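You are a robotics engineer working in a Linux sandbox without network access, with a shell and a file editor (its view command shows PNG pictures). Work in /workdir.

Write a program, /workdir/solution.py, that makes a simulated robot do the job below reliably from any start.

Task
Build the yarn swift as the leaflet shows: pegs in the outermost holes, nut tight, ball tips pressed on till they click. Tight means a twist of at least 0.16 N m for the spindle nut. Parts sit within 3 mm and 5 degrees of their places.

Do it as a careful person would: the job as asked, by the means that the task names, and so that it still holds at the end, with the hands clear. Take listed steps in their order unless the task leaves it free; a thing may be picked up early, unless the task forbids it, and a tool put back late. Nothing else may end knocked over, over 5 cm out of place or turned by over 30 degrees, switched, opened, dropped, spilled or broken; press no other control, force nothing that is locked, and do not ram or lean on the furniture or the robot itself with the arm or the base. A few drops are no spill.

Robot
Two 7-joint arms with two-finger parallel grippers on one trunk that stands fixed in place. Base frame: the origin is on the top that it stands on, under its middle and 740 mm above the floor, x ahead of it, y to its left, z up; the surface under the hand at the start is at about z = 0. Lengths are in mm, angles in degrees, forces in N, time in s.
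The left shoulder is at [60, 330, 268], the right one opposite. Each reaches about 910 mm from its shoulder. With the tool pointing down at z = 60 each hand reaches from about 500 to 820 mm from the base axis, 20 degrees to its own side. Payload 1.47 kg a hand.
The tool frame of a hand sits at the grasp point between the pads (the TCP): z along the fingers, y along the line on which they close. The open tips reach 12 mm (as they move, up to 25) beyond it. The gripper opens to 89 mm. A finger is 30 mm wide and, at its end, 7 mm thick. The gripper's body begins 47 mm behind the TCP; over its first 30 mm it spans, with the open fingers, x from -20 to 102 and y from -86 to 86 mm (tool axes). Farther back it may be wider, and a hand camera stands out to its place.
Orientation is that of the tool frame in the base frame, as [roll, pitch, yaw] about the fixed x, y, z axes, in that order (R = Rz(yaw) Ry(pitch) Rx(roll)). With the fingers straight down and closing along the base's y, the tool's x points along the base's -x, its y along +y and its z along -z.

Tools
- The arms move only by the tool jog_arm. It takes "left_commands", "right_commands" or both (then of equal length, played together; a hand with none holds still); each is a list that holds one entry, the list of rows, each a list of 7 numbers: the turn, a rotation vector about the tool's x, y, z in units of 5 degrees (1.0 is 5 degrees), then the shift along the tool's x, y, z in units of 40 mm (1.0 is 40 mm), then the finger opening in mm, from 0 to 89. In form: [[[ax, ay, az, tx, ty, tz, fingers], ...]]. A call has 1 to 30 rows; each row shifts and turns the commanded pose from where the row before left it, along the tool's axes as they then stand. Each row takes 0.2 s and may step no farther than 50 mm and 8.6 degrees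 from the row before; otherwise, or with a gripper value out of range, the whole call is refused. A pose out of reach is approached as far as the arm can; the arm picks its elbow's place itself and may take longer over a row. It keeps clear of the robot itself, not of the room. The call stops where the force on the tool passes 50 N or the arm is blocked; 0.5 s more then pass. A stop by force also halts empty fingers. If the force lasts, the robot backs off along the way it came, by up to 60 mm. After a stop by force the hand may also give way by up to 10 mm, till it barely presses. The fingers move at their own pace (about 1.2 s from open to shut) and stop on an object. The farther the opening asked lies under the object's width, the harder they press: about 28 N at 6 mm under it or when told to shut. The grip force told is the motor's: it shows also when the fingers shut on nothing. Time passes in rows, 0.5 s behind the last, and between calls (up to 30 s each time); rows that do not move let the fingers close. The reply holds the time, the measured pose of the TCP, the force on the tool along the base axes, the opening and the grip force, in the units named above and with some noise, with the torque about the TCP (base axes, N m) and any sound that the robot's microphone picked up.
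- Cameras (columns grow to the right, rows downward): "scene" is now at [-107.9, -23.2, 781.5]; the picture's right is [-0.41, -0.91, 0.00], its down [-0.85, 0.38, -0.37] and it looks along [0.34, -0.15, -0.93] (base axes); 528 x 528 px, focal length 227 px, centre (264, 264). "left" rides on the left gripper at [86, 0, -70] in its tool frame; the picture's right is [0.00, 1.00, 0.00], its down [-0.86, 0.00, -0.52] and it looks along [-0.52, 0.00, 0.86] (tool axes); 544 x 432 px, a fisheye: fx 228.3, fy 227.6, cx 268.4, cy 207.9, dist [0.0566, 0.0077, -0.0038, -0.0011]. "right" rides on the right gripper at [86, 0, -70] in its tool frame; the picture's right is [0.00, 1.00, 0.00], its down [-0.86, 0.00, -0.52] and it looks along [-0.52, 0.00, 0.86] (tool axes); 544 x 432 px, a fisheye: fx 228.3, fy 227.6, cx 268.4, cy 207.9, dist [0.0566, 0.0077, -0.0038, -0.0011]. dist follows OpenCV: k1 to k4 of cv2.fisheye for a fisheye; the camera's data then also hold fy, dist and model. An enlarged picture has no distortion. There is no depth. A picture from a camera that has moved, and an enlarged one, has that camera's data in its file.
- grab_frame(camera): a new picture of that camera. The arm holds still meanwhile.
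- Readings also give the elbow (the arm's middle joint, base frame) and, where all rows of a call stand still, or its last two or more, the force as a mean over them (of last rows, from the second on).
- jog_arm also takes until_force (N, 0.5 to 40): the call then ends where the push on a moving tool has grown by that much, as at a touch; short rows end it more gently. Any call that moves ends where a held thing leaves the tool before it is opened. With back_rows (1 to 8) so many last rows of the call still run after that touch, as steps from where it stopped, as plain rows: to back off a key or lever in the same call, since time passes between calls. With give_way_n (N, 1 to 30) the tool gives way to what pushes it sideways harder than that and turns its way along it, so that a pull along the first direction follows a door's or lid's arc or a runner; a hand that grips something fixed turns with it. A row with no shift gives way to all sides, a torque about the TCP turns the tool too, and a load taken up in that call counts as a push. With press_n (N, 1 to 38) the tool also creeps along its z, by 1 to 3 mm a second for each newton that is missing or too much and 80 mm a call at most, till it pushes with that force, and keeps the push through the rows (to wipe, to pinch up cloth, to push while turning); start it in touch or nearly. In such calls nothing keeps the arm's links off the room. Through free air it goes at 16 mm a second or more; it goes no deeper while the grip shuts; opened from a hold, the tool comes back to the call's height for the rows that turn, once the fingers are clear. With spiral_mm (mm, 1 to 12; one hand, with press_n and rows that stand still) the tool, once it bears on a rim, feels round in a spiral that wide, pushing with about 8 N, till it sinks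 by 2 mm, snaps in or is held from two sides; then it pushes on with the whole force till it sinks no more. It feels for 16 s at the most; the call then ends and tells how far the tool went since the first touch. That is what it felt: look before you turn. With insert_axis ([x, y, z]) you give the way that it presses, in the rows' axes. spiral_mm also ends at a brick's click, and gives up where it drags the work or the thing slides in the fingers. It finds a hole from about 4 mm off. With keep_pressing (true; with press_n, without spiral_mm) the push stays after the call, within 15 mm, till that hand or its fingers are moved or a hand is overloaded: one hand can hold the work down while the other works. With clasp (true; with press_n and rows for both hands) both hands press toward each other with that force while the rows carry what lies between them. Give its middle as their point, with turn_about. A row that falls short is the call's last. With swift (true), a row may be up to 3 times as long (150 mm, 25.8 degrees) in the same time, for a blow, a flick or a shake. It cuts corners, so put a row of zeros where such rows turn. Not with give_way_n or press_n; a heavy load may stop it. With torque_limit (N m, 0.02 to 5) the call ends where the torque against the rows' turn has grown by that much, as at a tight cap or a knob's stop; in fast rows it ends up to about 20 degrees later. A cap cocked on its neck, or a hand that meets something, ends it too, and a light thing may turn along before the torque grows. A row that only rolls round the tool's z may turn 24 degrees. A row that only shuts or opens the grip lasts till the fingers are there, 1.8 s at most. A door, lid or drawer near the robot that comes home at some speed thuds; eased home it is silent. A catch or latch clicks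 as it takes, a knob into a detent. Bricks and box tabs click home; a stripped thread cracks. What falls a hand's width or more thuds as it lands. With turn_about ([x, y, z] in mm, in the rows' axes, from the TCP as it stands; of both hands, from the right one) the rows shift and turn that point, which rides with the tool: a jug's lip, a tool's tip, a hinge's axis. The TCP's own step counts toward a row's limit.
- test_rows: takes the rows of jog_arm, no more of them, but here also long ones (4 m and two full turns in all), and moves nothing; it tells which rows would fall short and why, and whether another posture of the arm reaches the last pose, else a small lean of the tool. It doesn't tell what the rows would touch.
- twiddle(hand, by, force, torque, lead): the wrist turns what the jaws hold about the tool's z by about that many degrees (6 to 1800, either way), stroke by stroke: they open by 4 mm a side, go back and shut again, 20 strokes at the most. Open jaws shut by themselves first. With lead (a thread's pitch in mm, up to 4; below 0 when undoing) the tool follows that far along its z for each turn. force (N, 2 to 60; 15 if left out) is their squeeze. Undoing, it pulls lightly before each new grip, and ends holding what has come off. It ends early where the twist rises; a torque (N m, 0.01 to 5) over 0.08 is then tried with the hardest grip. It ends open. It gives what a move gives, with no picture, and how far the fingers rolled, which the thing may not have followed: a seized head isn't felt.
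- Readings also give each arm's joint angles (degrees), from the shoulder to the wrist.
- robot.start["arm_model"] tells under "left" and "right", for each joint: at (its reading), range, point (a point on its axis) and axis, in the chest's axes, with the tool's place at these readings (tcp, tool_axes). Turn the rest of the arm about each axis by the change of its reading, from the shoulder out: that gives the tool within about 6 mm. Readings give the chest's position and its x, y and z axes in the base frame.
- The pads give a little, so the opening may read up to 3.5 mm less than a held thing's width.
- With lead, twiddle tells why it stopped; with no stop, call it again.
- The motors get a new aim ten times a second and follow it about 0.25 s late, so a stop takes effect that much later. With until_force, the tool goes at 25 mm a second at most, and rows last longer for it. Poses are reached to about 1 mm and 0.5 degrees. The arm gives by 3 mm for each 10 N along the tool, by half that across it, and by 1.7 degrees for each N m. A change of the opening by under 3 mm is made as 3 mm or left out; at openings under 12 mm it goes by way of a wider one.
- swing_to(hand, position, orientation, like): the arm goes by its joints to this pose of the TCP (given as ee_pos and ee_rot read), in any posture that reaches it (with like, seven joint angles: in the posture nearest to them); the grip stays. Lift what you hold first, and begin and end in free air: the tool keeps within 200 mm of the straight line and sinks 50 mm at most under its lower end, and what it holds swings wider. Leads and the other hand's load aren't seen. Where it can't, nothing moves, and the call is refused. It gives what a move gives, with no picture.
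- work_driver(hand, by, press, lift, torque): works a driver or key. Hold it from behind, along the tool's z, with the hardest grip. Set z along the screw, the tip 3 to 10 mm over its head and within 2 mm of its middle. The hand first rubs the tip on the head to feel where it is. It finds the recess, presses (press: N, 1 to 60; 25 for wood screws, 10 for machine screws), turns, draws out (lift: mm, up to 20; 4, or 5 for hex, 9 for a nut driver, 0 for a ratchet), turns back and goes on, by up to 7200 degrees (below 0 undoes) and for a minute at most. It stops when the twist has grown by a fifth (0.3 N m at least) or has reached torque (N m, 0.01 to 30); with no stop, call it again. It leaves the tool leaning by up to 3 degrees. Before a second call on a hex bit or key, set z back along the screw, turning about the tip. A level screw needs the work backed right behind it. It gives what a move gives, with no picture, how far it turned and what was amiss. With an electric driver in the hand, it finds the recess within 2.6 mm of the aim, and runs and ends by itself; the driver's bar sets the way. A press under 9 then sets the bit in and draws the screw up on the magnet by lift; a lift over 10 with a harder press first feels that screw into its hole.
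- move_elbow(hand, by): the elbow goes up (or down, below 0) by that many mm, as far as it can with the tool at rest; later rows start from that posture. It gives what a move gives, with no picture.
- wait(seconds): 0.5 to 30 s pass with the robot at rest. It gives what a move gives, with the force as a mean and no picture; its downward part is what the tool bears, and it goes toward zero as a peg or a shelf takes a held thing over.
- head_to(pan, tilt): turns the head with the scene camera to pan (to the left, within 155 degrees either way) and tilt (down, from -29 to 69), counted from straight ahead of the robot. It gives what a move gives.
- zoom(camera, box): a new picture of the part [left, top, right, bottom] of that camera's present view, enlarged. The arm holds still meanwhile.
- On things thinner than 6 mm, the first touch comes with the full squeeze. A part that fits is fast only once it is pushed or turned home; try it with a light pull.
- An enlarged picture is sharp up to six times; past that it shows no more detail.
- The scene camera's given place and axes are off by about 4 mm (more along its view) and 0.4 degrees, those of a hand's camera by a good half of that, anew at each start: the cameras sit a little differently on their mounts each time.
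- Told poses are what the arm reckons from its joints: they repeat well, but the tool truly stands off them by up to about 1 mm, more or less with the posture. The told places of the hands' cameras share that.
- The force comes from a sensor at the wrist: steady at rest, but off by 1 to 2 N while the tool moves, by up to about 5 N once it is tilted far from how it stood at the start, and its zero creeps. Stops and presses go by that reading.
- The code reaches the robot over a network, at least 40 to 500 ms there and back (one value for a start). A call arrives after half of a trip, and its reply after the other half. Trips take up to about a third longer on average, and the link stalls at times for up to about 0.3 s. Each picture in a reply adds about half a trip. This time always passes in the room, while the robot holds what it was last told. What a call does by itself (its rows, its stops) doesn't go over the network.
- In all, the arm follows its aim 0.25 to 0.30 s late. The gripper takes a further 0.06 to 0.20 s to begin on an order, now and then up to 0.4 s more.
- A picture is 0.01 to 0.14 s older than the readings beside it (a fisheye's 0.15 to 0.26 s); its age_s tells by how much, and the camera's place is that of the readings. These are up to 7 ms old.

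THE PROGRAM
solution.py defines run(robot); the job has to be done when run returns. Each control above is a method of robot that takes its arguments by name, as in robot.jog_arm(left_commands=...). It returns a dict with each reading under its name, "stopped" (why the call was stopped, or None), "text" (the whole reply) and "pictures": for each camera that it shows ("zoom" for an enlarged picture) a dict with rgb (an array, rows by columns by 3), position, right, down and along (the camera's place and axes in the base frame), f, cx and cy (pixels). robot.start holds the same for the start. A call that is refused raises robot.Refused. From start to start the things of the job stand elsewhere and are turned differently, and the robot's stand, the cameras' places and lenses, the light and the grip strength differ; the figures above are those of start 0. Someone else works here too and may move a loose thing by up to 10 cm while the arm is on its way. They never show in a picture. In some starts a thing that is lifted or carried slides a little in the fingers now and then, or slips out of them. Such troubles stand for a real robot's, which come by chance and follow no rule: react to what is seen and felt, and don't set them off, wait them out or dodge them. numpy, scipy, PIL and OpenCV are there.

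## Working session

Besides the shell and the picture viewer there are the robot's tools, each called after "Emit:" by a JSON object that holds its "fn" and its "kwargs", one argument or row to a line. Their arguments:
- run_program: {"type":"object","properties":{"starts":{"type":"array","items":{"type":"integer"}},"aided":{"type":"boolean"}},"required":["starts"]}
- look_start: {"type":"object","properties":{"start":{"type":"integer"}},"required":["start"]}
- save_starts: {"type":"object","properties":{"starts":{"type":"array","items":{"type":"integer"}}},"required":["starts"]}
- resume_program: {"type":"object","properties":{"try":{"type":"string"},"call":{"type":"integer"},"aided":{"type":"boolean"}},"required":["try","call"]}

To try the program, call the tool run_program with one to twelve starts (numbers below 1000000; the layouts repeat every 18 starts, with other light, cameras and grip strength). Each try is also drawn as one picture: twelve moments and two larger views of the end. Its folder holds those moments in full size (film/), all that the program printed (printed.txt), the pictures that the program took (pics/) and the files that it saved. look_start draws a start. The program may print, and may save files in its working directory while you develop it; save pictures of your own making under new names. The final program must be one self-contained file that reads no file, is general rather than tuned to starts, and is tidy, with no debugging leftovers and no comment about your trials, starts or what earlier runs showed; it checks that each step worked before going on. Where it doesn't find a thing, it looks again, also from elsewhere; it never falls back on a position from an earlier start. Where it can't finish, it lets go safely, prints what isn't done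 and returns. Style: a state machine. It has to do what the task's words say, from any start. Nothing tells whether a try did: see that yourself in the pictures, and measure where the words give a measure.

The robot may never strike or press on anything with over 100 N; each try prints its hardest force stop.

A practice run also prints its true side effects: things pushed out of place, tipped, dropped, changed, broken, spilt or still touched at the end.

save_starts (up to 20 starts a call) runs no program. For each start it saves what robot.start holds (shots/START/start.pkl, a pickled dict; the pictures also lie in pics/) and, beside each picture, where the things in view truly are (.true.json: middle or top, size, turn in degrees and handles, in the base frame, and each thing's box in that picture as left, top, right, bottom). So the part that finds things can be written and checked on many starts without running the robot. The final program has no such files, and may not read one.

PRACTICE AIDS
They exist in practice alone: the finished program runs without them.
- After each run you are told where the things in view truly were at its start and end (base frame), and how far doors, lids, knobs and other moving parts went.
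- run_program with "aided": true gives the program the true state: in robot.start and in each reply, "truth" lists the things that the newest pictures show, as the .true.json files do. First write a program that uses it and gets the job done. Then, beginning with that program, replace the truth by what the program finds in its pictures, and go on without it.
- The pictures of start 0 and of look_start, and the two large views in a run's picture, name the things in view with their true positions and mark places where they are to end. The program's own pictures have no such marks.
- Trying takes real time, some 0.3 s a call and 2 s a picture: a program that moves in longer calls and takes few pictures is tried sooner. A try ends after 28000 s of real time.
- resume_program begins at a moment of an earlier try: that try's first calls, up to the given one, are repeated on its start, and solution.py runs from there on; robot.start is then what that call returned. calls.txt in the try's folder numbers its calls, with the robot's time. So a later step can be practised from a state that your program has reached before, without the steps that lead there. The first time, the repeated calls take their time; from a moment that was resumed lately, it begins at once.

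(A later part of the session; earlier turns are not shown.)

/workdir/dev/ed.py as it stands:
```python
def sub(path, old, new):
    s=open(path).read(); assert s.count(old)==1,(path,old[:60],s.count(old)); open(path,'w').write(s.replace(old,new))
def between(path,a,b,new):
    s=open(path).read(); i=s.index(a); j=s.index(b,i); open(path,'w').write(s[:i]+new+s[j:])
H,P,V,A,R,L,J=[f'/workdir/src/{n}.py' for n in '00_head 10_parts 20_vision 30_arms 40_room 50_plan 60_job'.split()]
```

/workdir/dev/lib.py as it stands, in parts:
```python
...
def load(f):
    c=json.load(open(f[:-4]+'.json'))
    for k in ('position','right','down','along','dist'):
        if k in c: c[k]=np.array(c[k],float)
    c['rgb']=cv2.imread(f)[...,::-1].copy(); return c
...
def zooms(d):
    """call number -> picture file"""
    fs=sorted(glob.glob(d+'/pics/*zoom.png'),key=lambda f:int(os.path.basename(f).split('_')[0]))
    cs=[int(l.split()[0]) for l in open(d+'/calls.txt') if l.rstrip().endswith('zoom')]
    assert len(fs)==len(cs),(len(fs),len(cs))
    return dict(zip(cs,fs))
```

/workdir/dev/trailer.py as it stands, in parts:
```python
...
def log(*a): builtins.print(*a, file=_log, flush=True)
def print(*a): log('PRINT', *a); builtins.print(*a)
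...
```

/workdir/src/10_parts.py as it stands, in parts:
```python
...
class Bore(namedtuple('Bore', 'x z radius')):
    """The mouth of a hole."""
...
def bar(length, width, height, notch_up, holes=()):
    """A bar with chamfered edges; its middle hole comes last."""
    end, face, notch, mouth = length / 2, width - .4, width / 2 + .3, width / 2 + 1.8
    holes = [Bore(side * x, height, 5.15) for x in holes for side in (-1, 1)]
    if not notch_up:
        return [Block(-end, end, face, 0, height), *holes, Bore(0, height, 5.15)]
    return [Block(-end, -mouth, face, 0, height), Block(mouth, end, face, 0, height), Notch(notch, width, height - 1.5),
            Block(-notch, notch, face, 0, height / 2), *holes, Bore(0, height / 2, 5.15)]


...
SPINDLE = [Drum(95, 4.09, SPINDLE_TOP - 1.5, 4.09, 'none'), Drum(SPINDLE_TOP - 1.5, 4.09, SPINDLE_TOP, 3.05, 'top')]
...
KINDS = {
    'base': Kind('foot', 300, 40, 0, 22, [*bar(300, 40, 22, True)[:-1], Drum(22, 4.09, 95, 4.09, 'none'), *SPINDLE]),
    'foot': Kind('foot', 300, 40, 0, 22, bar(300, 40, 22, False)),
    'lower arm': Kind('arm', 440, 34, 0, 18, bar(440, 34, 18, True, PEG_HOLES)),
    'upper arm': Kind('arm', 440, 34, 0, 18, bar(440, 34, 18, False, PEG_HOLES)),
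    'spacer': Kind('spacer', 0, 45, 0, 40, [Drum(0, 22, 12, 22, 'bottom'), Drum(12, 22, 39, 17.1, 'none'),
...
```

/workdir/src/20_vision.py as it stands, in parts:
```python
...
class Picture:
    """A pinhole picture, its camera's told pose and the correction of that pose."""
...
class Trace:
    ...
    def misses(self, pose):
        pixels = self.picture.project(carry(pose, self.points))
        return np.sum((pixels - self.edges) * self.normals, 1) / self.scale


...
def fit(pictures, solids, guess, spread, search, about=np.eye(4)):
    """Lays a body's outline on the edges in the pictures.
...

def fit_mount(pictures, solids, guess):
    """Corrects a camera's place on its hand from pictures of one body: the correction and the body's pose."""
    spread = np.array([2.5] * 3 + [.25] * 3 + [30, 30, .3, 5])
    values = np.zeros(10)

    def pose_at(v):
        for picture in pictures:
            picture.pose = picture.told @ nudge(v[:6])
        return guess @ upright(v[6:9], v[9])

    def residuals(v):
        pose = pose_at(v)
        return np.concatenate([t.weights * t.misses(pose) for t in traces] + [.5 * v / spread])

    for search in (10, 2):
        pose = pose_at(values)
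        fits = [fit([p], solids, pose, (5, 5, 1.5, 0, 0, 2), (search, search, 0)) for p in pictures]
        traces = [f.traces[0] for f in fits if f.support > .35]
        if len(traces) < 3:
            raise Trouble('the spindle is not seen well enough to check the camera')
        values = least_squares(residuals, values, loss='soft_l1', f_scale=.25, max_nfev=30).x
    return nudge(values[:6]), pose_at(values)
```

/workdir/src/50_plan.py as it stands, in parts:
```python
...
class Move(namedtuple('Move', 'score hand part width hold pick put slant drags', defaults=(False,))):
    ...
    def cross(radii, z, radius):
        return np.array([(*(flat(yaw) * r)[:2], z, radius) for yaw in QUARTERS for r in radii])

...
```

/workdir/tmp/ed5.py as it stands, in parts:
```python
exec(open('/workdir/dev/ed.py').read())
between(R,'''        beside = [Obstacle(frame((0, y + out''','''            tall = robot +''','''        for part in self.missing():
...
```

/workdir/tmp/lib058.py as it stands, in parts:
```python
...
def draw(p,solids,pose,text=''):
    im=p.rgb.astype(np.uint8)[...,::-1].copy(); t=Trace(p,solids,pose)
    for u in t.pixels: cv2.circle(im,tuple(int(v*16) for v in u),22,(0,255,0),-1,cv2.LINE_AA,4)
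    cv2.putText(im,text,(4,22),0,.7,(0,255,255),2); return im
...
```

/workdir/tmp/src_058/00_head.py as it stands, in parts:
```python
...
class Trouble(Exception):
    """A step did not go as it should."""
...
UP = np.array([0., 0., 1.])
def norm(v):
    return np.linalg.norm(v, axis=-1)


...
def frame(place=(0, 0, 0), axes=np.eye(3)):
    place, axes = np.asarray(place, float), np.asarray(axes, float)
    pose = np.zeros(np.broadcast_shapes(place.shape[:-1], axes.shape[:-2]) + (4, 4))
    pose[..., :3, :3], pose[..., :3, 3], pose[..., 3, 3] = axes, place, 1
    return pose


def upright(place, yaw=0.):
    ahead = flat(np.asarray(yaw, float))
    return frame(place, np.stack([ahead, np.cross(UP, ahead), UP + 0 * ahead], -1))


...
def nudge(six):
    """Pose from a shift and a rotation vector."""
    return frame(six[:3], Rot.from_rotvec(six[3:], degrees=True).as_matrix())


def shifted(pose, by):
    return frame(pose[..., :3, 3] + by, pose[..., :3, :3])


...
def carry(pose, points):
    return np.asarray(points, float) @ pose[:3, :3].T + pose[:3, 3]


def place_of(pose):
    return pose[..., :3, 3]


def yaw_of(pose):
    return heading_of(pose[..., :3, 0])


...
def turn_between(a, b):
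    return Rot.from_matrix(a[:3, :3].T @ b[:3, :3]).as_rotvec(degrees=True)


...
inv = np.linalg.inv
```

```bash
cd /workdir && cat > tmp/w7.py <<'E'
import re,glob,numpy as np
np.set_printoptions(precision=1,suppress=True,linewidth=200)
def arrs(l): return [np.array(x.split(),float) for x in re.findall(r'\[([-0-9. e]+)\]',l)]
rows=[]
for f in sorted(glob.glob('runs/0[3-6]*_start*/log.txt')):
    if int(f[5:8])<36 or int(f[5:8]) in (54,55,56): continue
    L=open(f).read().split('\n'); st=None; cur={}; mount=None
    for l in L:
        if l.startswith('  mount'): mount=arrs(l)
        if l.startswith('STATE'):
            w=l.split(); st=w[1]; n=int(w[5]); name=' '.join(w[6:])
            if st=='approach': cur={'n':n,'calls':0,'wr':0}
            if st=='tick_off' and n in(1,4,5) and 'after' in cur and 'hand' in cur and 'pitch' in cur and mount:
                u=np.array([np.cos(np.radians(cur['yaw'])),np.sin(np.radians(cur['yaw'])),0])
                rows.append((f[5:-8],n,cur['hz'],(cur['hand']-cur['hover'])@cur['u0'],cur['pitch'],(cur['after']-hub)@u,(cur['after']-hub)@np.cross([0,0,1],u),(hub-cur['tcp'])@u,cur['wr']))
            if st=='tick_off': hub=cur.get('after',mount[2] if mount else None) if n else mount[2]
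        elif l.startswith('  fit'):
            a=arrs(l)
            if st=='approach': cur['hover']=a[0]; cur['hz']=a[0][2]
            if st=='pick': cur['hand']=a[0]
            if st=='bring' and 'pitch' not in cur: cur['pitch']=a[2][1]
            if st=='check' and ('best_fit' in l or 'locate' in l): cur['after']=a[0]
        elif 'jog_a' in l and 'REFUSED' not in l:
            a=arrs(l)
            if st=='pick': y=np.radians(a[1][2]); cur['u0']=np.array([np.cos(y),np.sin(y),0])
            if st=='thread_on': cur['wr']+=' 17 ' in l[:24]
            if st=='slide_home': cur['yaw']=a[1][2]; cur['tcp']=a[0]
for n in (1,4,5):
    R=[r for r in rows if r[1]==n]; A=np.array([r[2:] for r in R])
    for side in (-1,1):
        m=np.sign(A[:,5])==side
        if m.sum()<3: continue
        B=A[m]; print(n,side,len(B),'hz,inhand,pitch,shift along,across,hubx,wr: mean',B.mean(0),'sd',B.std(0),'corr w shift',np.corrcoef(B.T)[3].round(2).tolist())
        print('   slope shift~inhand',np.polyfit(B[:,1],B[:,3],1).round(2).tolist())
        for i in np.argsort(-abs(B[:,3]))[:6]: print('     ',np.array([r[0] for r in R])[m][i],B[i])
E
python3 tmp/w7.py
```

```text
Traceback (most recent call last):
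  File "/workdir/tmp/w7.py", line 14, in <module>
    u=np.array([np.cos(np.radians(cur['yaw'])),np.sin(np.radians(cur['yaw'])),0])
                                  ~~~^^^^^^^
KeyError: 'yaw'
```

```bash
cd /workdir && sed -i "s/and 'pitch' in cur and mount/and 'pitch' in cur and 'yaw' in cur and mount/" tmp/w7.py && python3 tmp/w7.py
```

```text
1 -1 70 hz,inhand,pitch,shift along,across,hubx,wr: mean [  1.5  -1.1  -0.3  -0.5   0.  -69.3   0.1] sd [0.7 1.4 1.4 1.2 0.7 1.4 0.3] corr w shift [-0.22, 0.16, 0.31, 1.0, -0.15, -0.42, -0.1]
   slope shift~inhand [0.13, -0.37]
      040_start76 [  2.8  -4.8  -2.1  -3.3   0.5 -70.    1. ]
      048_start102 [  1.8  -2.4   0.7   2.9   0.3 -71.7   0. ]
      051_start120 [  0.7   0.   -0.2  -2.9  -0.1 -68.3   0. ]
      039_start64 [  0.1   1.6   0.6  -2.9  -0.5 -65.9   1. ]
      039_start54 [  1.6  -1.8  -0.1  -2.5   1.  -68.7   0. ]
      039_start75 [  1.6  -1.5   1.4  -2.2  -0.7 -67.6   0. ]
4 -1 69 hz,inhand,pitch,shift along,across,hubx,wr: mean [  2.4  -1.6  -0.1  -0.2   0.1 -47.4   0.1] sd [0.7 0.9 0.8 0.7 0.5 6.3 0.3] corr w shift [-0.12, -0.0, 0.38, 1.0, 0.02, 0.08, -0.25]
   slope shift~inhand [-0.0, -0.23]
      042_start99 [  2.4  -1.3  -1.9  -2.3   0.2 -45.3   0. ]
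      061_start2 [  1.7  -0.1  -0.1  -2.1  -0.1 -43.8   0. ]
      039_start72 [  2.3  -1.9   0.6  -1.4   0.5 -44.6   1. ]
      039_start66 [  3.4  -2.6  -2.6  -1.4  -0.4 -46.4   0. ]
      042_start88 [  1.4  -0.2  -1.7  -1.3   0.8 -44.5   1. ]
      042_start97 [  1.7  -1.2   0.4   1.3  -0.6 -46.3   0. ]
5 -1 62 hz,inhand,pitch,shift along,across,hubx,wr: mean [  2.5  -2.3  -0.3   0.    0.1 -46.4   0.2] sd [0.8 1.2 1.3 0.8 0.5 1.1 0.4] corr w shift [-0.59, 0.5, 0.12, 1.0, -0.22, -0.18, -0.3]
   slope shift~inhand [0.32, 0.77]
      048_start105 [  3.8  -4.4  -2.2  -2.5   0.4 -45.8   0. ]
      040_start76 [  4.1  -5.   -1.5  -2.2   0.5 -46.7   1. ]
      051_start127 [  3.6  -4.1   0.4  -1.8  -0.  -45.4   1. ]
      039_start64 [  1.2  -1.1  -0.4   1.8   0.2 -48.1   0. ]
      039_start71 [  3.   -3.2  -0.2   1.7  -0.7 -47.6   1. ]
      042_start88 [  1.5  -1.    1.3   1.4   0.1 -46.2   0. ]
```

```bash
cd /workdir && cat > tmp/c1.py <<'E'
exec(open('/workdir/dev/lib.py').read())
import re
cv2.setNumThreads(1)
def arrs(l): return [np.array(x.split(),float) for x in re.findall(r'\[([-0-9. e]+)\]',l)]
def collect(d):
    try: Z=zooms(d); recs={r[0]:r for r in pickle.load(open(d+'/fits.pkl','rb'))}
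    except Exception as e: return None
    zs=sorted(Z)
    def pics(r,k=None):
        out=[]
        for told,pose,gr in r[2]:
            for z in [z for z in zs if z<=r[1]][::-1][:5]:
                c=json.load(open(Z[z][:-4]+'.json'))
                if norm(np.array(c['position'])-place_of(told))<1e-6 and Z[z] not in [o[0] for o in out]: out.append((Z[z],gr)); break
        return sorted(out)
    D={'cal':[],'bars':[],'tips':[],'d':d}; st=None; cur={}
    for l in open(d+'/log.txt'):
        if l.startswith('STATE'):
            w=l.split(); st=w[1]; n=int(w[5]); name=' '.join(w[6:])
            if st=='approach': cur={'n':n,'pick':[],'bring':[]}
            if st=='bring': cur['bring']=[]
            if st=='calibrate': D['cal']=[]
            if st=='tick_off' and n in(1,4,5) and all(k in cur for k in('after','tcp')) and len(cur['pick'])==2==len(cur['bring']): cur['name']=name; D['bars'].append(cur)
        elif l.startswith('  fit'):
            r=recs[int(l.split()[1])]; e=dict(guess=r[3],res=r[4],mount=inv(r[2][0][0])@r[2][0][1])
            def E(): e['pics']=pics(r); return e
            if 'check_camera' in l: D['tips'].append(E())
            if st=='calibrate' and len(D['cal'])<4: D['cal'].append(E())
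            if n in (1,4,5):
                if st=='approach': cur['hover']=E()
                if st in('pick','bring') and st in cur: cur[st].append(E())
                if st=='check' and ('best_fit' in l or 'locate' in l): cur['after']=E()
        elif 'jog_a' in l and 'REFUSED' not in l and st=='slide_home':
            a=arrs(l); cur['tcp']=frame(a[0],Rot.from_euler('xyz',a[1],degrees=True).as_matrix())
    return D if len(D['cal'])==4 and D['bars'] else None
if __name__=='__main__':
    out=[]
    for f in sorted(glob.glob('runs/0[3-6]*_start*/log.txt')):
        if int(f[5:8])<39 or int(f[5:8]) in (54,55,56): continue
        D=collect(f[:-8])
        if D: out.append(D)
    print(len(out),sum(len(D['bars']) for D in out)); pickle.dump(out,open('tmp/c1.pkl','wb'))
    b=out[-1]['bars'][0]; print([[p[0] for p in e['pics']] for e in b['pick']+b['bring']])
E
python3 tmp/c1.py
```

```text
70 202
[['runs/062_start9/pics/125_zoom.png', 'runs/062_start9/pics/126_zoom.png'], ['runs/062_start9/pics/126_zoom.png'], ['runs/062_start9/pics/131_zoom.png', 'runs/062_start9/pics/132_zoom.png'], ['runs/062_start9/pics/131_zoom.png']]
```

```bash
cd /workdir && python3 - <<'E'
exec(open('/workdir/dev/ed.py').read())
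sub('tmp/c1.py',"""            if n in (1,4,5):
""","""            if n in (2,6) and st=='bring' and ('best_fit' in l or 'locate' in l) and float(l.split()[4])>.7:
                for b in D['bars']:
                    if 'next' not in b: b['next']=E()
            if n in (1,4,5):
""")
E
python3 tmp/c1.py; cat > tmp/c2.py <<'E'
exec(open('/workdir/dev/lib.py').read())
cv2.setNumThreads(1)
DD=pickle.load(open('tmp/c1.pkl','rb'))
def P(e,mount): return [Picture(load(f),mount,gr) for f,gr in e['pics']]
def mount_v1(pictures, solids, guess, sv=.5, k=1.5):
    n=len(pictures); spread = np.array([2.5] * 3 + [.25] * 3 + [30, 30, .3, 5]+[sv]*3*n); values=np.zeros(len(spread))
    def pose_at(v):
        for picture,s in zip(pictures,v[10:].reshape(-1,3)): picture.pose = shifted(picture.told @ nudge(v[:6]),s)
        return guess @ upright(v[6:9], v[9])
    def residuals(v):
        pose = pose_at(v)
        return np.concatenate([t.weights * t.misses(pose) for t in traces] + [.2 * v / spread]*int(25*k*k))
    for search in (10, 2):
        pose = pose_at(values)
        fits = [fit([p], solids, pose, (5, 5, 1.5, 0, 0, 2), (search, search, 0)) for p in pictures]
        traces = [f.traces[0] for f in fits if f.support > .35]
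        values = least_squares(residuals, values, loss='soft_l1', f_scale=.25, max_nfev=30).x
    return nudge(values[:6]), pose_at(values)
def bars(D,m):
    out=[]
    for b in D['bars']:
        if 'next' not in b: continue
        K=KINDS[b['name']]; S=K.solids; hole=np.array([0,0,S[-1].z])
        sp=fit(P(b['next'],m),SPINDLE,b['next']['res'],(5,5,0,0,0,0),(4,4,0)).pose
        A=P(b['pick'][0],m); TA=A[0].gripper[0]; g=b['pick'][0]['guess']
        level={1:0,4:70,5:70}[b['n']]
        true=carry(inv(b['tcp']),place_of(sp)+UP*(level+hole[2]))[0]
        H=P(b['hover'],m); hv=fit(H,S,b['hover']['guess'],(8,8,3,0,0,3),(15,15,0)).pose
        hz=fit(H,S[-1:],frame(place_of(hv)*[1,1,0],hv[:3,:3]),(8,8,0,0,0,0),(6,3,0)).pose
        f=fit(A,S,g,(3,.4,0,0,0,0),(5,0,0)); f=fit(A[:1],S[-1:],f.pose,(2,1,0,0,0,0),(2,0,0)); lp=inv(TA)@f.pose
        def free(pics,T):
            pads=frame(carry(inv(lp),UP*15)); f=fit(pics,S,T@lp,(0,.4,3,0,2,0),(0,0,9),pads); f=fit(pics[:1],S[-1:],f.pose,(2,1,0,0,0,0),(2,0,0)); return inv(T)@f.pose
        l1=free(A,TA); B=P(b['bring'][0],m); l2=free(B,B[0].gripper[0])
        out.append([b['n'],true,carry(inv(TA)@hv,hole)[0],carry(inv(TA)@hz,hole)[0],carry(lp,hole)[0],carry(l1,hole)[0],carry(l2,hole)[0],turn_between(lp,l1)[1],turn_between(lp,l2)[1],carry(inv(lp)@l1,hole)[2]-hole[2],carry(inv(lp)@l2,hole)[2]-hole[2],hv[2,3]])
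    return out
if __name__=='__main__':
    w=int(sys.argv[1]); R={}
    for D in DD[w::2]:
        m0=D['bars'][0]['hover']['mount']; cal=[P(e,np.eye(4))[0] for e in D['cal']]
        m1,_=mount_v1(cal,KINDS['base'].solids,D['cal'][0]['guess'])
        R[D['d']]={v:(m,bars(D,m)) for v,m in (('v0',m0),('v1',m1))}
    pickle.dump(R,open(f'tmp/c2_{w}.pkl','wb'))
E
export OMP_NUM_THREADS=1 OPENBLAS_NUM_THREADS=1; time (python3 tmp/c2.py 0 & python3 tmp/c2.py 1; wait)
cat > tmp/c3.py <<'E'
exec(open('/workdir/dev/lib.py').read())
R={**pickle.load(open('tmp/c2_0.pkl','rb')),**pickle.load(open('tmp/c2_1.pkl','rb'))}
for v in next(iter(R.values())):
    M=np.array([[*place_of(r[v][0]),*turn_between(np.eye(4),r[v][0])] for r in R.values()]); print(v,'mount',M.mean(0),M.std(0))
    A=np.array([b for r in R.values() for b in r[v][1]])
    for n in (1,4,5):
        B=A[A[:,0]==n]; E=np.c_[B[:,2:7],B[:,4]+B[:,6]-B[:,5],(B[:,2]+B[:,4])/2]-B[:,1:2]
        print(' ',n,len(B),'err hover,hover-z,pick,pickfree,carried,diff,mix mean',E.mean(0),'sd',E.std(0),'max',abs(E).max(0))
        F=np.c_[B[:,7:9],B[:,8]-B[:,7],B[:,9:11],B[:,10]-B[:,9],B[:,11]]; print('       pitch pick,carried,diff; z ..; hz',F.mean(0),F.std(0))
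E
python3 tmp/c3.py
```

```text
70 202
[['runs/062_start9/pics/125_zoom.png', 'runs/062_start9/pics/126_zoom.png'], ['runs/062_start9/pics/126_zoom.png'], ['runs/062_start9/pics/131_zoom.png', 'runs/062_start9/pics/132_zoom.png'], ['runs/062_start9/pics/131_zoom.png']]
v0 mount [ 0.91 -0.12  0.3  -0.11 -0.1   0.1 ] [1.52 1.45 2.73 0.2  0.18 0.24]
  1 70 err hover,hover-z,pick,pickfree,carried,diff,mix mean [1.91 0.46 0.84 1.14 0.95 0.65 1.38] sd [1.49 1.45 1.71 1.62 1.47 1.79 1.44] max [12.59 10.72 10.85 12.12 10.05  8.79 11.72]
       pitch pick,carried,diff; z ..; hz [-0.13 -0.27 -0.14  0.14 -0.39 -0.54  1.47] [0.66 1.39 1.42 0.42 1.61 1.73 0.74]
  4 60 err hover,hover-z,pick,pickfree,carried,diff,mix mean [ 1.95 -0.21  0.31  0.66  0.39  0.04  1.13] sd [0.96 0.72 0.73 0.74 0.69 0.79 0.71] max [5.26 2.08 1.77 2.15 1.99 1.62 3.09]
       pitch pick,carried,diff; z ..; hz [-0.01 -0.08 -0.08  0.25 -0.13 -0.38  2.42] [0.48 0.88 0.93 0.27 0.89 0.99 0.75]
  5 57 err hover,hover-z,pick,pickfree,carried,diff,mix mean [ 2.48 -0.37  0.07  0.43  0.32 -0.05  1.27] sd [0.88 0.79 1.   0.87 0.85 1.23 0.72] max [4.89 1.58 2.87 2.42 2.97 4.49 3.18]
       pitch pick,carried,diff; z ..; hz [-0.22 -0.25 -0.03  0.22 -0.46 -0.67  2.51] [0.88 1.32 1.1  0.59 1.73 1.81 0.8 ]
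v1 mount [ 0.74  0.25  1.07  0.02 -0.04  0.  ] [1.38 1.29 2.48 0.11 0.11 0.07]
  1 70 err hover,hover-z,pick,pickfree,carried,diff,mix mean [1.47 0.9  1.91 1.46 1.38 1.84 1.69] sd [1.42 1.45 1.59 1.43 1.32 1.64 1.43] max [11.83 11.27 12.39 11.71 10.15 10.84 12.11]
       pitch pick,carried,diff; z ..; hz [-0.16 -0.39 -0.23 -0.27 -0.76 -0.49  0.62] [0.46 1.41 1.37 0.36 1.77 1.77 0.46]
  4 60 err hover,hover-z,pick,pickfree,carried,diff,mix mean [1.57 0.03 0.91 0.95 0.75 0.7  1.24] sd [0.8  0.8  0.82 0.8  0.85 0.94 0.75] max [4.01 1.82 2.67 3.03 2.8  3.26 3.1 ]
       pitch pick,carried,diff; z ..; hz [-0.14 -0.12  0.02  0.02 -0.31 -0.34  1.65] [0.42 0.79 0.81 0.19 0.94 0.96 0.46]
  5 57 err hover,hover-z,pick,pickfree,carried,diff,mix mean [ 2.08 -0.07  0.75  0.53  0.46  0.68  1.41] sd [0.86 0.81 0.83 0.8  0.74 0.82 0.74] max [4.06 1.62 2.59 2.2  2.43 2.82 3.13]
       pitch pick,carried,diff; z ..; hz [-0.4  -0.36  0.04 -0.18 -0.82 -0.63  1.7 ] [0.61 1.07 1.21 0.2  1.79 1.75 0.46]
real	4m59.102s
user	8m57.970s
sys	0m25.296s
```

```bash
cd /workdir && cat >> tmp/c3.py <<'E'
print()
for v in next(iter(R.values())):
    A=np.array([b for r in R.values() for b in r[v][1]]); N=np.array([k[5:] for k,r in R.items() for b in r[v][1]])
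    for n in (1,4,5):
        m=(A[:,0]==n)&(abs(A[:,6]-A[:,1])<7); B=A[m]; E=np.c_[B[:,2:7],B[:,4]+B[:,6]-B[:,5],(B[:,3]+B[:,6])/2]-B[:,1:2]
        print(v,n,E.mean(0),E.std(0),'rms carried %.2f'%np.sqrt((E[:,4]**2).mean()),[(str(N[m][i]),round(E[i,4],1).item(),round(B[i,8],1).item()) for i in np.argsort(-abs(E[:,4]))[:3]])
E
python3 tmp/c3.py | tail -6
```

```text
v0 1 [1.75 0.32 0.7  0.98 0.82 0.53 0.57] [0.77 0.76 1.23 0.94 0.98 1.5  0.8 ] rms carried 1.28 [('039_start73', 2.9, 0.3), ('051_start130', 2.8, 0.4), ('039_start64', 2.7, 0.6)]
v0 4 [ 1.95 -0.21  0.31  0.66  0.39  0.04  0.09] [0.96 0.72 0.73 0.74 0.69 0.79 0.66] rms carried 0.79 [('042_start99', 2.0, -1.9), ('048_start106', 1.6, -0.2), ('051_start125', 1.5, -0.0)]
v0 5 [ 2.48 -0.37  0.07  0.43  0.32 -0.05 -0.03] [0.88 0.79 1.   0.87 0.85 1.23 0.72] rms carried 0.91 [('039_start54', 3.0, 0.2), ('039_start73', 2.4, 0.1), ('051_start130', 1.8, 0.6)]
v1 1 [1.32 0.75 1.76 1.31 1.25 1.71 1.  ] [0.68 0.75 0.97 0.73 0.79 1.24 0.7 ] rms carried 1.48 [('051_start120', 3.2, 0.4), ('051_start131', 2.6, -3.7), ('039_start73', 2.6, -0.0)]
v1 4 [1.57 0.03 0.91 0.95 0.75 0.7  0.39] [0.8  0.8  0.82 0.8  0.85 0.94 0.77] rms carried 1.13 [('051_start125', 2.8, 0.1), ('042_start89', 2.6, 0.4), ('048_start106', 2.5, -0.1)]
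v1 5 [ 2.08 -0.07  0.75  0.53  0.46  0.68  0.2 ] [0.86 0.81 0.83 0.8  0.74 0.82 0.73] rms carried 0.87 [('039_start73', 2.4, -0.2), ('039_start64', 1.9, -0.3), ('048_start111', 1.7, -0.2)]
```

```bash
cd /workdir && cat > tmp/c4.py <<'E'
__name__='x'
exec(open('tmp/c2.py').read())
d='runs/062_start6'; Z=zooms(d); recs={r[0]:r for r in pickle.load(open(d+'/fits.pkl','rb'))}
m0=inv(recs[76][2][0][0])@recs[76][2][0][1]
cal=[Picture(load(Z[c]),np.eye(4),recs[n][2][0][2]) for c,n in zip((38,40,42,44),(6,7,8,9))]
m1,bp=mount_v1(cal,KINDS['base'].solids,recs[6][3]); print(place_of(m1),turn_between(np.eye(4),m1),place_of(bp),yaw_of(bp))
S=KINDS['foot'].solids; hole=UP*22; ims=[]
for m in (m0,m1):
    A=[Picture(load(Z[c]),m,recs[76][2][0][2]) for c in (109,110)]; B=[Picture(load(Z[c]),m,recs[78][2][0][2]) for c in (115,116)]; H=[Picture(load(Z[102]),m,recs[75][2][0][2])]
    TA=A[0].gripper[0]
    hv=fit(H,S,recs[75][3],(8,8,3,0,0,3),(15,15,0)).pose
    hz=fit(H,S[-1:],frame(place_of(hv)*[1,1,0],hv[:3,:3]),(8,8,0,0,0,0),(6,3,0)).pose
    f=fit(A,S,recs[76][3],(3,.4,0,0,0,0),(5,0,0)); s0=f.support; f=fit(A[:1],S[-1:],f.pose,(2,1,0,0,0,0),(2,0,0)); lp=inv(TA)@f.pose
    print('hover',carry(inv(TA)@hv,hole),carry(inv(TA)@hz,hole),'pick',carry(lp,hole),s0)
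    for pics in (A,B):
        T=pics[0].gripper[0]; pads=frame(carry(inv(lp),UP*15)); f=fit(pics,S,T@lp,(0,.4,3,0,2,0),(0,0,9),pads); s0=f.support; ims+=[draw(p,S,f.pose) for p in pics]; f=fit(pics[:1],S[-1:],f.pose,(2,1,0,0,0,0),(2,0,0)); l=inv(T)@f.pose
        print('  ',carry(l,hole),turn_between(lp,l),s0)
E
python3 tmp/c4.py
```

```text
[3.73 2.68 0.45] [-0.19 -0.04 -0.26] [ 272.04 -300.13   -0.01] -125.96642055749372
hover [-68.17  -0.39  -0.14] [-72.57  -0.62   4.13] pick [-73.45   1.19   4.  ] 0.4280097350142888
   [-73.51   1.17   4.05] [-0.   -1.74 -0.  ] 0.5590868945726196
   [-73.63   1.58   3.89] [ 0.   -2.46 -0.  ] 0.5346432224978053
hover [-69.84  -1.54   2.99] [-71.    -1.59   4.12] pick [-69.62  -0.06   4.  ] 0.8568684689107352
   [-69.97  -0.19   4.33] [ 0.   -0.88  0.  ] 0.7984784855903064
   [-70.04   0.37   4.15] [-0.    0.15  0.  ] 0.7413395026464161
```

```bash
cd /workdir && cat > tmp/c5.py <<'E'
__name__='x'
exec(open('tmp/c1.py').read())
R={**pickle.load(open('tmp/c2_0.pkl','rb')),**pickle.load(open('tmp/c2_1.pkl','rb'))}
def run1(d):
    Z=zooms(d); recs={r[0]:r for r in pickle.load(open(d+'/fits.pkl','rb'))}; zs=sorted(Z); out=[]
    def PP(r,m): return [Picture(load(Z[max(z for z in zs if z<=r[1])]),m,r[2][0][2])]
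    cur={}; done=set()
    for l in open(d+'/log.txt'):
        if l.startswith('STATE'):
            w=l.split(); st=w[1]; n=int(w[5]); name=' '.join(w[6:])
            if st=='approach': cur={}
            if st in('push_in','thread_on') and n in (2,3,7,8,10,12,14) and n not in done and len(cur)==3:
                done.add(n); K=KINDS[name]; row=[]
                for v in('v0','v1'):
                    m=R[d][v][0]; A=PP(cur['pick'],m); f=fit(A,K.solids,cur['pick'][3],(3,.4,0,0,0,0),(5,0,0)); lp=inv(A[0].gripper[0])@f.pose
                    B=PP(cur['load'],m); T=B[0].gripper[0]
                    g=fit(B,K.solids,T@lp,(0,.4,3,0,2*(name=='peg'),0),(0,0,9),frame(carry(inv(lp),UP*15)))
                    r=cur['seat']; S=[globals()[a](*b) for a,b in r[7]]; h=fit(PP(r,m),S,r[4],r[5],(3,3,0))
                    L=upright((0,0,0),yaw_of(T))
                    row.append([*(carry(inv(L),place_of(h.pose)-place_of(g.pose))),*place_of(inv(T)@g.pose)[:2],f.support,g.support,h.support])
                out.append((name,row))
        elif l.startswith('  fit'):
            r=recs[int(l.split()[1])]
            if st=='pick': cur['pick']=r
            if st=='bring':
                if 'measure_load' in l: cur['load']=r
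                elif float(l.split()[4])>.62: cur['seat']=r
    return out
w=int(sys.argv[1]); pickle.dump({d:run1(d) for d in sorted(R)[-44:][w::2]},open(f'tmp/c5_{w}.pkl','wb'))
E
export OMP_NUM_THREADS=1 OPENBLAS_NUM_THREADS=1; time (python3 tmp/c5.py 0 & python3 tmp/c5.py 1; wait)
python3 - <<'E'
import pickle,numpy as np
np.set_printoptions(precision=2,suppress=True,linewidth=200)
R={**pickle.load(open('tmp/c5_0.pkl','rb')),**pickle.load(open('tmp/c5_1.pkl','rb'))}
for name in('spacer','washer','nut','peg','ball'):
    A=np.array([r for v in R.values() for n,r in v if n==name]); D=A[:,1,:3]-A[:,0,:3]
    print(name,len(A),'aim diff',np.median(D,0),D.std(0),'| in-hand y sd',A[:,:,4].std(0),'mean',A[:,:,4].mean(0),'| sup',A[:,0,5:].mean(0),A[:,1,5:].mean(0))
E
```

```text
spacer 44 aim diff [ 0.02 -0.    0.11] [0.14 0.09 0.16] | in-hand y sd [0.29 0.29] mean [0.12 0.14] | sup [0.97 0.95 0.95] [0.94 0.91 0.95]
washer 44 aim diff [-0.01  0.    0.08] [0.07 0.05 0.07] | in-hand y sd [0.36 0.39] mean [0.04 0.06] | sup [0.95 0.9  0.97] [0.95 0.9  0.97]
nut 34 aim diff [-0.18 -0.    0.02] [0.16 0.05 0.07] | in-hand y sd [0.26 0.24] mean [0.03 0.06] | sup [0.85 0.8  0.95] [0.84 0.76 0.95]
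peg 68 aim diff [ 0.22 -0.    0.22] [0.22 0.06 0.25] | in-hand y sd [0.39 0.4 ] mean [0.13 0.16] | sup [0.83 0.82 1.  ] [0.83 0.82 1.  ]
ball 68 aim diff [-0.11 -0.   -0.03] [0.15 0.11 0.25] | in-hand y sd [0.33 0.33] mean [0.01 0.04] | sup [0.93 0.84 0.93] [0.93 0.88 0.93]
real	1m59.236s
user	2m47.851s
sys	0m44.277s
```

```bash
cd /workdir && cat > tmp/ed6.py <<'E'
exec(open('/workdir/dev/ed.py').read())
s=open(V).read(); i=s.index('def fit_mount(')
open(V,'w').write(s[:i]+'''def fit_mount(pictures, solids, guess):
    """Corrects a camera's place on its hand from pictures of one body: the correction and the body's pose.

    The unknowns are that correction, the body's shift and turn, and how far the hand was off for each picture.
    """
    spread = np.array([2.5] * 3 + [.25] * 3 + [30, 30, .3, 5] + [.5] * 3 * len(pictures))
    values = np.zeros(len(spread))

    def pose_at(v):
        for picture, off in zip(pictures, v[10:].reshape(-1, 3)):
            picture.pose = shifted(picture.told @ nudge(v[:6]), off)
        return guess @ upright(v[6:9], v[9])

    def residuals(v):
        pose = pose_at(v)
        misses = np.concatenate([t.weights * t.misses(pose) for t in traces])
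        return np.r_[misses / (1 + (misses / .4) ** 2) ** .25, 1.5 * v / spread]

    for search in (10, 2):
        pose = pose_at(values)
        fits = [fit([p], solids, pose, (5, 5, 1.5, 0, 0, 2), (search, search, 0)) for p in pictures]
        traces = [f.traces[0] for f in fits if f.support > .35]
        if len(traces) < 3:
            raise Trouble('the spindle is not seen well enough to check the camera')
        values = least_squares(residuals, values, max_nfev=30).x
    return nudge(values[:6]), pose_at(values)
''')
sub(P,'*holes, Bore(0, height, 5.15)]','*holes, Bore(0, height - .4, 5.15)]')
sub(P,'*holes, Bore(0, height / 2, 5.15)]','*holes, Bore(0, height / 2 - .4, 5.15)]')
sub('tmp/c2.py',"m1,_=mount_v1(cal","m1,_=fit_mount(cal")
sub('tmp/c2.py',"(('v0',m0),('v1',m1))","(('v1',m1),)")
E
cp tmp/c2_0.pkl tmp/c2_0.old; cp tmp/c2_1.pkl tmp/c2_1.old; python3 tmp/ed6.py; export OMP_NUM_THREADS=1 OPENBLAS_NUM_THREADS=1; time (python3 tmp/c2.py 0 & python3 tmp/c2.py 1; wait); python3 tmp/c3.py
```

```text
v1 mount [ 0.73  0.23  1.02  0.01 -0.03 -0.  ] [1.37 1.28 2.41 0.11 0.11 0.07]
  1 70 err hover,hover-z,pick,pickfree,carried,diff,mix mean [1.11 0.45 1.04 0.61 0.58 1.01 1.07] sd [1.42 1.44 1.57 1.42 1.28 1.6  1.42] max [11.49 10.8  11.37 10.86  9.12  9.64 11.43]
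       pitch pick,carried,diff; z ..; hz [-0.2  -0.28 -0.07 -0.25 -0.69 -0.44  0.68] [0.49 1.36 1.29 0.38 1.78 1.75 0.47]
  4 60 err hover,hover-z,pick,pickfree,carried,diff,mix mean [ 1.62 -0.3   0.3   0.13 -0.14  0.02  0.96] sd [0.81 0.76 0.8  0.78 0.81 0.92 0.74] max [4.17 2.14 2.23 2.16 2.15 2.36 2.74]
       pitch pick,carried,diff; z ..; hz [-0.12 -0.15 -0.03 -0.12 -0.49 -0.37  1.72] [0.39 0.72 0.72 0.21 0.93 0.98 0.46]
  5 57 err hover,hover-z,pick,pickfree,carried,diff,mix mean [ 1.76 -0.44  0.06 -0.09 -0.16 -0.01  0.91] sd [0.85 0.8  0.85 0.79 0.75 0.86 0.76] max [3.37 1.77 2.08 1.98 1.86 2.22 2.69]
       pitch pick,carried,diff; z ..; hz [-0.25 -0.34 -0.09 -0.12 -0.78 -0.65  1.83] [0.6  1.07 1.3  0.21 1.79 1.76 0.46]

v1 1 [0.96 0.3  0.89 0.46 0.46 0.89 0.38] [0.68 0.73 0.96 0.71 0.76 1.23 0.68] rms carried 0.89 [('051_start120', 2.4, 0.3), ('039_start64', 2.1, 0.5), ('039_start73', 1.8, -0.1)]
v1 4 [ 1.62 -0.3   0.3   0.13 -0.14  0.02 -0.22] [0.81 0.76 0.8  0.78 0.81 0.92 0.74] rms carried 0.83 [('048_start106', 2.1, -0.2), ('042_start93', -2.0, 0.0), ('039_start64', -1.8, -0.1)]
v1 5 [ 1.76 -0.44  0.06 -0.09 -0.16 -0.01 -0.3 ] [0.85 0.8  0.85 0.79 0.75 0.86 0.74] rms carried 0.77 [('039_start73', 1.9, -0.2), ('039_start66', -1.5, -2.9), ('042_start93', -1.4, 0.9)]
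real	2m51.804s
user	5m14.142s
sys	0m15.908s
```

```bash
cd /workdir && for s in 2 8 4 0; do echo == $s; awk '/EXP/{f=1} f' runs/062_start$s/log.txt | awk '/fit_propped/{last=$0; n++; next} {if(n){print last, "(" n ")"; n=0}; print}' | grep "EXP\|propped\|TROUBLE\|STATE \(drag\|set_down\|tick_off\|survey\|pick\)\|fitted\|shows" | head -42 | cut -c1-130; done
```

```text
== 2
EXP laid foot on upper arm True [405.1 -27.2  18. ] -174.8644591813804
  fit 63 fit_propped sup 0.81 n 302 at [405.9 -22.6  11. ] d [ 0.6  0.  -0. ] [ 0.  -0.1 -0. ] (46)
  fit 68 fitted sup 0.37 n 360 at [413.2 -22.6   9.8] d [ 7.3  0.1 -1.3] [-0.  -0.  -0.1]
  shows 0.00
  fit 69 fitted sup 0.88 n 188 at [404.1 -23.2   9.8] d [-1.8  0.1 -1.2] [-0.  -0.  -0.1]
  shows 1.00
STATE drag call 78 built 1 foot
  fit 74 fitted sup 0.24 n 335 at [449.1 -19.    9.2] d [-0.8 -6.2 -5.4] [ 0.   0.  -0.2]
  shows 0.00
  fit 75 fitted sup 0.53 n 187 at [450.3 -18.9   9.1] d [ 0.3 -6.1 -5.5] [ 0.  -0.  -0.2]
  shows 0.01
TROUBLE the foot is not where it was seen
  fit 121 fit_propped sup 0.83 n 298 at [408.1 -21.2   9. ] d [-0. -0.  0.] [-0. -0. -0.] (46)
  fit 126 fitted sup 0.39 n 337 at [407.8 -21.3   9. ] d [-0.3 -0.1 -0.1] [ 0.  0. -0.]
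  shows 0.00
  fit 127 fitted sup 0.89 n 186 at [407.4 -21.4   9. ] d [-0.7 -0.1 -0.1] [-0.   0.  -0.1]
  shows 1.00
STATE drag call 120 built 1 foot
  fit 132 fitted sup 0.24 n 306 at [364.5 -23.   22.8] d [ 1.3 -7.8 11.5] [-0.  -0.  -0.2]
  shows 0.00
  fit 133 fitted sup 0.51 n 200 at [363.5 -25.9  -7.4] d [  0.    3.1 -16.8] [-0.   0.  -0.2]
  shows 0.00
TROUBLE the foot is not where it was seen
  fit 179 fit_propped sup 0.51 n 321 at [408.3 -10.5   0.4] d [-0.  0. -0.] [ 0. -0.  0.] (46)
  fit 184 fitted sup 0.29 n 293 at [412.1 -10.6   2. ] d [5.3 1.8 2. ] [ 0.   0.  -0.1]
  shows 0.07
  fit 185 fitted sup 0.99 n 134 at [408.3 -10.9   1.9] d [1.6 1.8 1.9] [ 0.   0.  -0.1]
  shows 1.00
STATE drag call 163 built 1 foot
  fit 190 fitted sup 0.29 n 291 at [369.3 -12.    2.1] d [7.4 0.3 2.1] [0.  0.  0.4]
  shows 0.00
  fit 191 fitted sup 0.97 n 133 at [364.3 -12.3   2.1] d [2.5 0.3 2.1] [0.  0.  0.4]
  shows 1.00
STATE drag call 182 built 1 foot
  fit 196 fitted sup 0.30 n 286 at [324.2 -12.1   2.8] d [7.4 0.2 2.8] [0.  0.  0.2]
  shows 0.00
  fit 197 fitted sup 0.92 n 129 at [319.2 -12.5   2.8] d [2.4 0.1 2.8] [0.  0.  0.2]
  shows 1.00
STATE drag call 200 built 1 foot
  fit 202 fitted sup 0.28 n 284 at [278.9 -13.5   2.9] d [ 7.  -1.2  2.9] [ 0.   0.  -0.5]
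  shows 0.00
  fit 203 fitted sup 0.92 n 131 at [274.9 -13.8   3. ] d [ 2.9 -1.2  3. ] [ 0.   0.  -0.5]
== 8
EXP laid foot on lower arm True [379.  509.5  18. ] -5.08897116777144
STATE survey call 63 built 1 
  fit 63 fit_propped sup 0.26 n 314 at [322.9 496.5   0.8] d [-7.2 -0.7 -0.5] [-1.9  0.1  0. ] (46)
  fit 68 fitted sup 0.24 n 367 at [344.  485.6  -5.6] d [-31.7  16.6  -5.6] [ 0.   0.  -0.2]
  shows 0.00
  fit 69 fitted sup 0.42 n 194 at [312.6 488.6  -5.7] d [-0.2 16.5 -5.7] [ 0.   0.  -0.2]
TROUBLE the foot is not where it was seen
STATE survey call 93 built 1 
  fit 115 fit_propped sup 0.37 n 301 at [362.9 491.1   1. ] d [-22.6  -0.   -0. ] [-0.  0.  0.] (46)
  fit 120 fitted sup 0.33 n 260 at [333.3 494.5  13.5] d [ 4.3 -0.9 13.5] [0.  0.  1.3]
  shows 0.00
  fit 121 fitted sup 0.52 n 131 at [354.1 490.8   1.4] d [-16.8   0.6   1.4] [0.  0.  1.3]
  shows 0.42
TROUBLE the foot is not where it was seen
STATE survey call 122 built 1 
  fit 167 fit_propped sup 0.40 n 315 at [379.1 492.5  -3.1] d [-0.  0. -0.] [-0.  -0.1 -0. ] (46)
  fit 172 fitted sup 0.20 n 376 at [409.4 471.3   2.5] d [-31.9   3.8   2.5] [0.  0.  0.3]
  shows 0.00
  fit 173 fitted sup 0.67 n 112 at [374.8 491.9  18.2] d [  4.5 -13.6  18.2] [0.  0.  0.4]
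  shows 0.68
STATE drag call 144 built 1 foot
TROUBLE the left hand was stopped: stopped in row 12 (left hand): the force on the tool changed by as much as was asked; the comma
STATE survey call 152 built 1 
  fit 219 fit_propped sup 0.23 n 307 at [290.7 477.5  13.7] d [-3.8  0.1  0. ] [ 0.2 -0.   0. ] (46)
  fit 224 fitted sup 0.14 n 326 at [302.6 480.5  -6. ] d [-15.7 -10.8  -6. ] [0. 0. 0.]
  shows 0.07
  fit 225 fitted sup 0.40 n 133 at [297.6 481.3  -0.6] d [-10.6 -11.2  -0.6] [0.  0.  0.1]
TROUBLE the foot is not where it was seen
== 4
EXP laid foot on upper arm True [269.9 -15.7  18. ] 175.9592449416844
  fit 63 fit_propped sup 0.82 n 321 at [270.1 -18.2  11.4] d [-0.   0.1  0. ] [ 0.1  0.  -0. ] (46)
  fit 68 fitted sup 0.39 n 350 at [278.2 -18.1  11.1] d [-8.1 -0.5  0. ] [-0.   0.  -0.4]
  shows 0.00
  fit 69 fitted sup 0.93 n 188 at [269.6 -17.8  10.6] d [ 0.5 -0.8 -0.4] [ 0.   0.  -0.4]
  shows 1.00
STATE drag call 79 built 1 foot
  fit 74 fitted sup 0.27 n 328 at [298.7 -13.9  11.7] d [16.6 -2.9  2.5] [-0.   0.  -0.7]
  shows 0.00
  fit 75 fitted sup 0.54 n 188 at [315.2 -14.5  11.8] d [ 0.1 -2.8  2.5] [-0.   0.  -0.7]
  shows 0.01
TROUBLE the foot is not where it was seen
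  fit 121 fit_propped sup 0.66 n 309 at [271.4 -12.5  10. ] d [ 0. -0.  0.] [ 0. -0. -0.] (46)
  fit 126 fitted sup 0.41 n 316 at [253.5 -11.4   9. ] d [-18.    0.9  -0.6] [-0.   0.  -0.4]
  shows 0.00
  fit 127 fitted sup 0.92 n 188 at [270.5 -12.1   9.3] d [-1.   0.7 -0.5] [-0.  -0.  -0.4]
  shows 1.00
STATE drag call 121 built 1 foot
  fit 132 fitted sup 0.22 n 327 at [319.4 -10.8  20.3] d [ 2.9 -3.2  9.9] [-0.  -0.  -0.3]
  shows 0.00
  fit 133 fitted sup 0.46 n 178 at [293.7  -9.8  20.1] d [-22.9  -3.    9.8] [-0.  -0.  -0.3]
  shows 0.60
STATE drag call 141 built 1 foot
TROUBLE the fingertips did not meet the foot
  fit 179 fit_propped sup 0.41 n 314 at [281.9  -3.2   2.5] d [-0.3  0.   0. ] [-0.  0.  0.] (46)
  fit 184 fitted sup 0.29 n 288 at [286.1   0.3   2.1] d [5.5 4.6 2.1] [0.  0.  0.3]
  shows 0.02
  fit 185 fitted sup 0.95 n 129 at [282.4   0.4   2.4] d [1.7 4.7 2.4] [0.  0.  0.3]
  shows 1.00
STATE drag call 168 built 1 foot
  fit 190 fitted sup 0.29 n 287 at [332.6  -2.7   2.8] d [7.  1.6 2.8] [ 0.   0.  -0.4]
  shows 0.02
  fit 191 fitted sup 0.98 n 129 at [324.1  -2.5   2.9] d [-1.5  1.7  2.9] [ 0.   0.  -0.4]
  shows 1.00
STATE drag call 187 built 1 foot
  fit 196 fitted sup 0.30 n 290 at [373.8  -3.4   2.1] d [3.2 0.9 2.1] [ 0.   0.  -1.3]
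  shows 0.01
  fit 197 fitted sup 0.99 n 131 at [368.5  -3.2   2.2] d [-2.1  1.   2.2] [ 0.   0.  -1.3]
  shows 1.00
STATE drag call 205 built 1 foot
  fit 202 fitted sup 0.29 n 291 at [418.8  -5.1   2.2] d [ 3.2 -0.8  2.2] [ 0.   0.  -1.1]
  shows 0.01
== 0
EXP laid foot on lower arm True [252.6 107.6  18. ] -6.702368778395394
  fit 63 fit_propped sup 0.84 n 320 at [251.4 108.7  17.1] d [-0.  0. -0.] [ 0. -0.  0.] (46)
  fit 68 fitted sup 0.31 n 286 at [259.6 107.6  18.1] d [-8.2  0.1  1. ] [0. 0. 0.]
  shows 0.00
  fit 69 fitted sup 1.00 n 133 at [252.1 108.5  18.2] d [-0.7  0.1  1.1] [ 0.  -0.   0.1]
  shows 1.00
STATE pick call 89 built 1 foot
STATE set_down call 98 built 1 foot
  fit 74 fitted sup 0.36 n 296 at [277.7 -49.3   1.3] d [-7.7  0.4  1.3] [0.  0.  0.1]
  shows 0.00
  fit 75 fitted sup 0.97 n 161 at [271.8 -50.1   1.4] d [-1.8  0.4  1.4] [0.  0.  0.1]
  shows 1.00
STATE pick call 110 built 1 foot
STATE tick_off call 138 built 1 foot
  fit 84 fitted sup 0.97 n 181 at [ 348.2 -568.5    0. ] d [ 2.  -0.2  0. ] [0. 0. 0.]
STATE pick call 141 built 2 spacer
STATE tick_off call 163 built 2 spacer
  fit 94 fitted sup 0.91 n 150 at [ 102.6 -674.2    0. ] d [ 3.3 -1.5  0. ] [0. 0. 0.]
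STATE pick call 167 built 3 washer
STATE tick_off call 189 built 3 washer
  fit 104 fitted sup 0.88 n 257 at [309.8  72.7   1.7] d [-2.4  1.   1.7] [0.  0.  0.1]
  shows 0.93
  fit 105 fitted sup 0.88 n 257 at [309.8  72.7   1.7] d [-2.4  1.   1.7] [0.  0.  0.1]
  shows 1.00
STATE pick call 192 built 4 lower arm
STATE tick_off call 219 built 4 lower arm
  fit 114 fitted sup 0.52 n 249 at [210.8 156.1   1.7] d [-3.7  0.1  1.7] [ 0.   0.  -0.2]
  shows 0.00
  fit 115 fitted sup 0.93 n 166 at [218.9 156.2   1.5] d [4.3 0.1 1.5] [ 0.   0.  -0.2]
  shows 1.00
STATE pick call 222 built 5 upper arm
EXP laid upper arm on foot False [ 322.2 -378.2   22. ] -43.41085300112176
  fit 163 fit_propped sup 0.37 n 314 at [ 293.7 -354.9   23.2] d [8.  0.2 0.3] [-0.2 -0.2  0.1] (46)
  fit 168 fitted sup 0.36 n 231 at [ 306.  -363.6   24.5] d [-14.8  -1.3   2.8] [-0. -0. -0.]
  shows 0.11
  fit 169 fitted sup 0.74 n 131 at [ 295.3 -353.5   25.6] d [ 0.  -1.4  2.9] [ 0. -0. -0.]
  shows 0.00
TROUBLE the upper arm is not where it was seen
  fit 215 fit_propped sup 0.56 n 315 at [ 321.2 -376.    16.6] d [-0. -0.  0.] [-0. -0. -0.] (46)
  fit 220 fitted sup 0.47 n 231 at [ 318.8 -373.8   18.3] d [ 3.3 -0.1  1.5] [-0.  0. -0.]
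  shows 0.00
  fit 221 fitted sup 0.98 n 135 at [ 322.6 -377.3   17.8] d [-1.9 -0.   1.4] [-0. -0.  0.]
```

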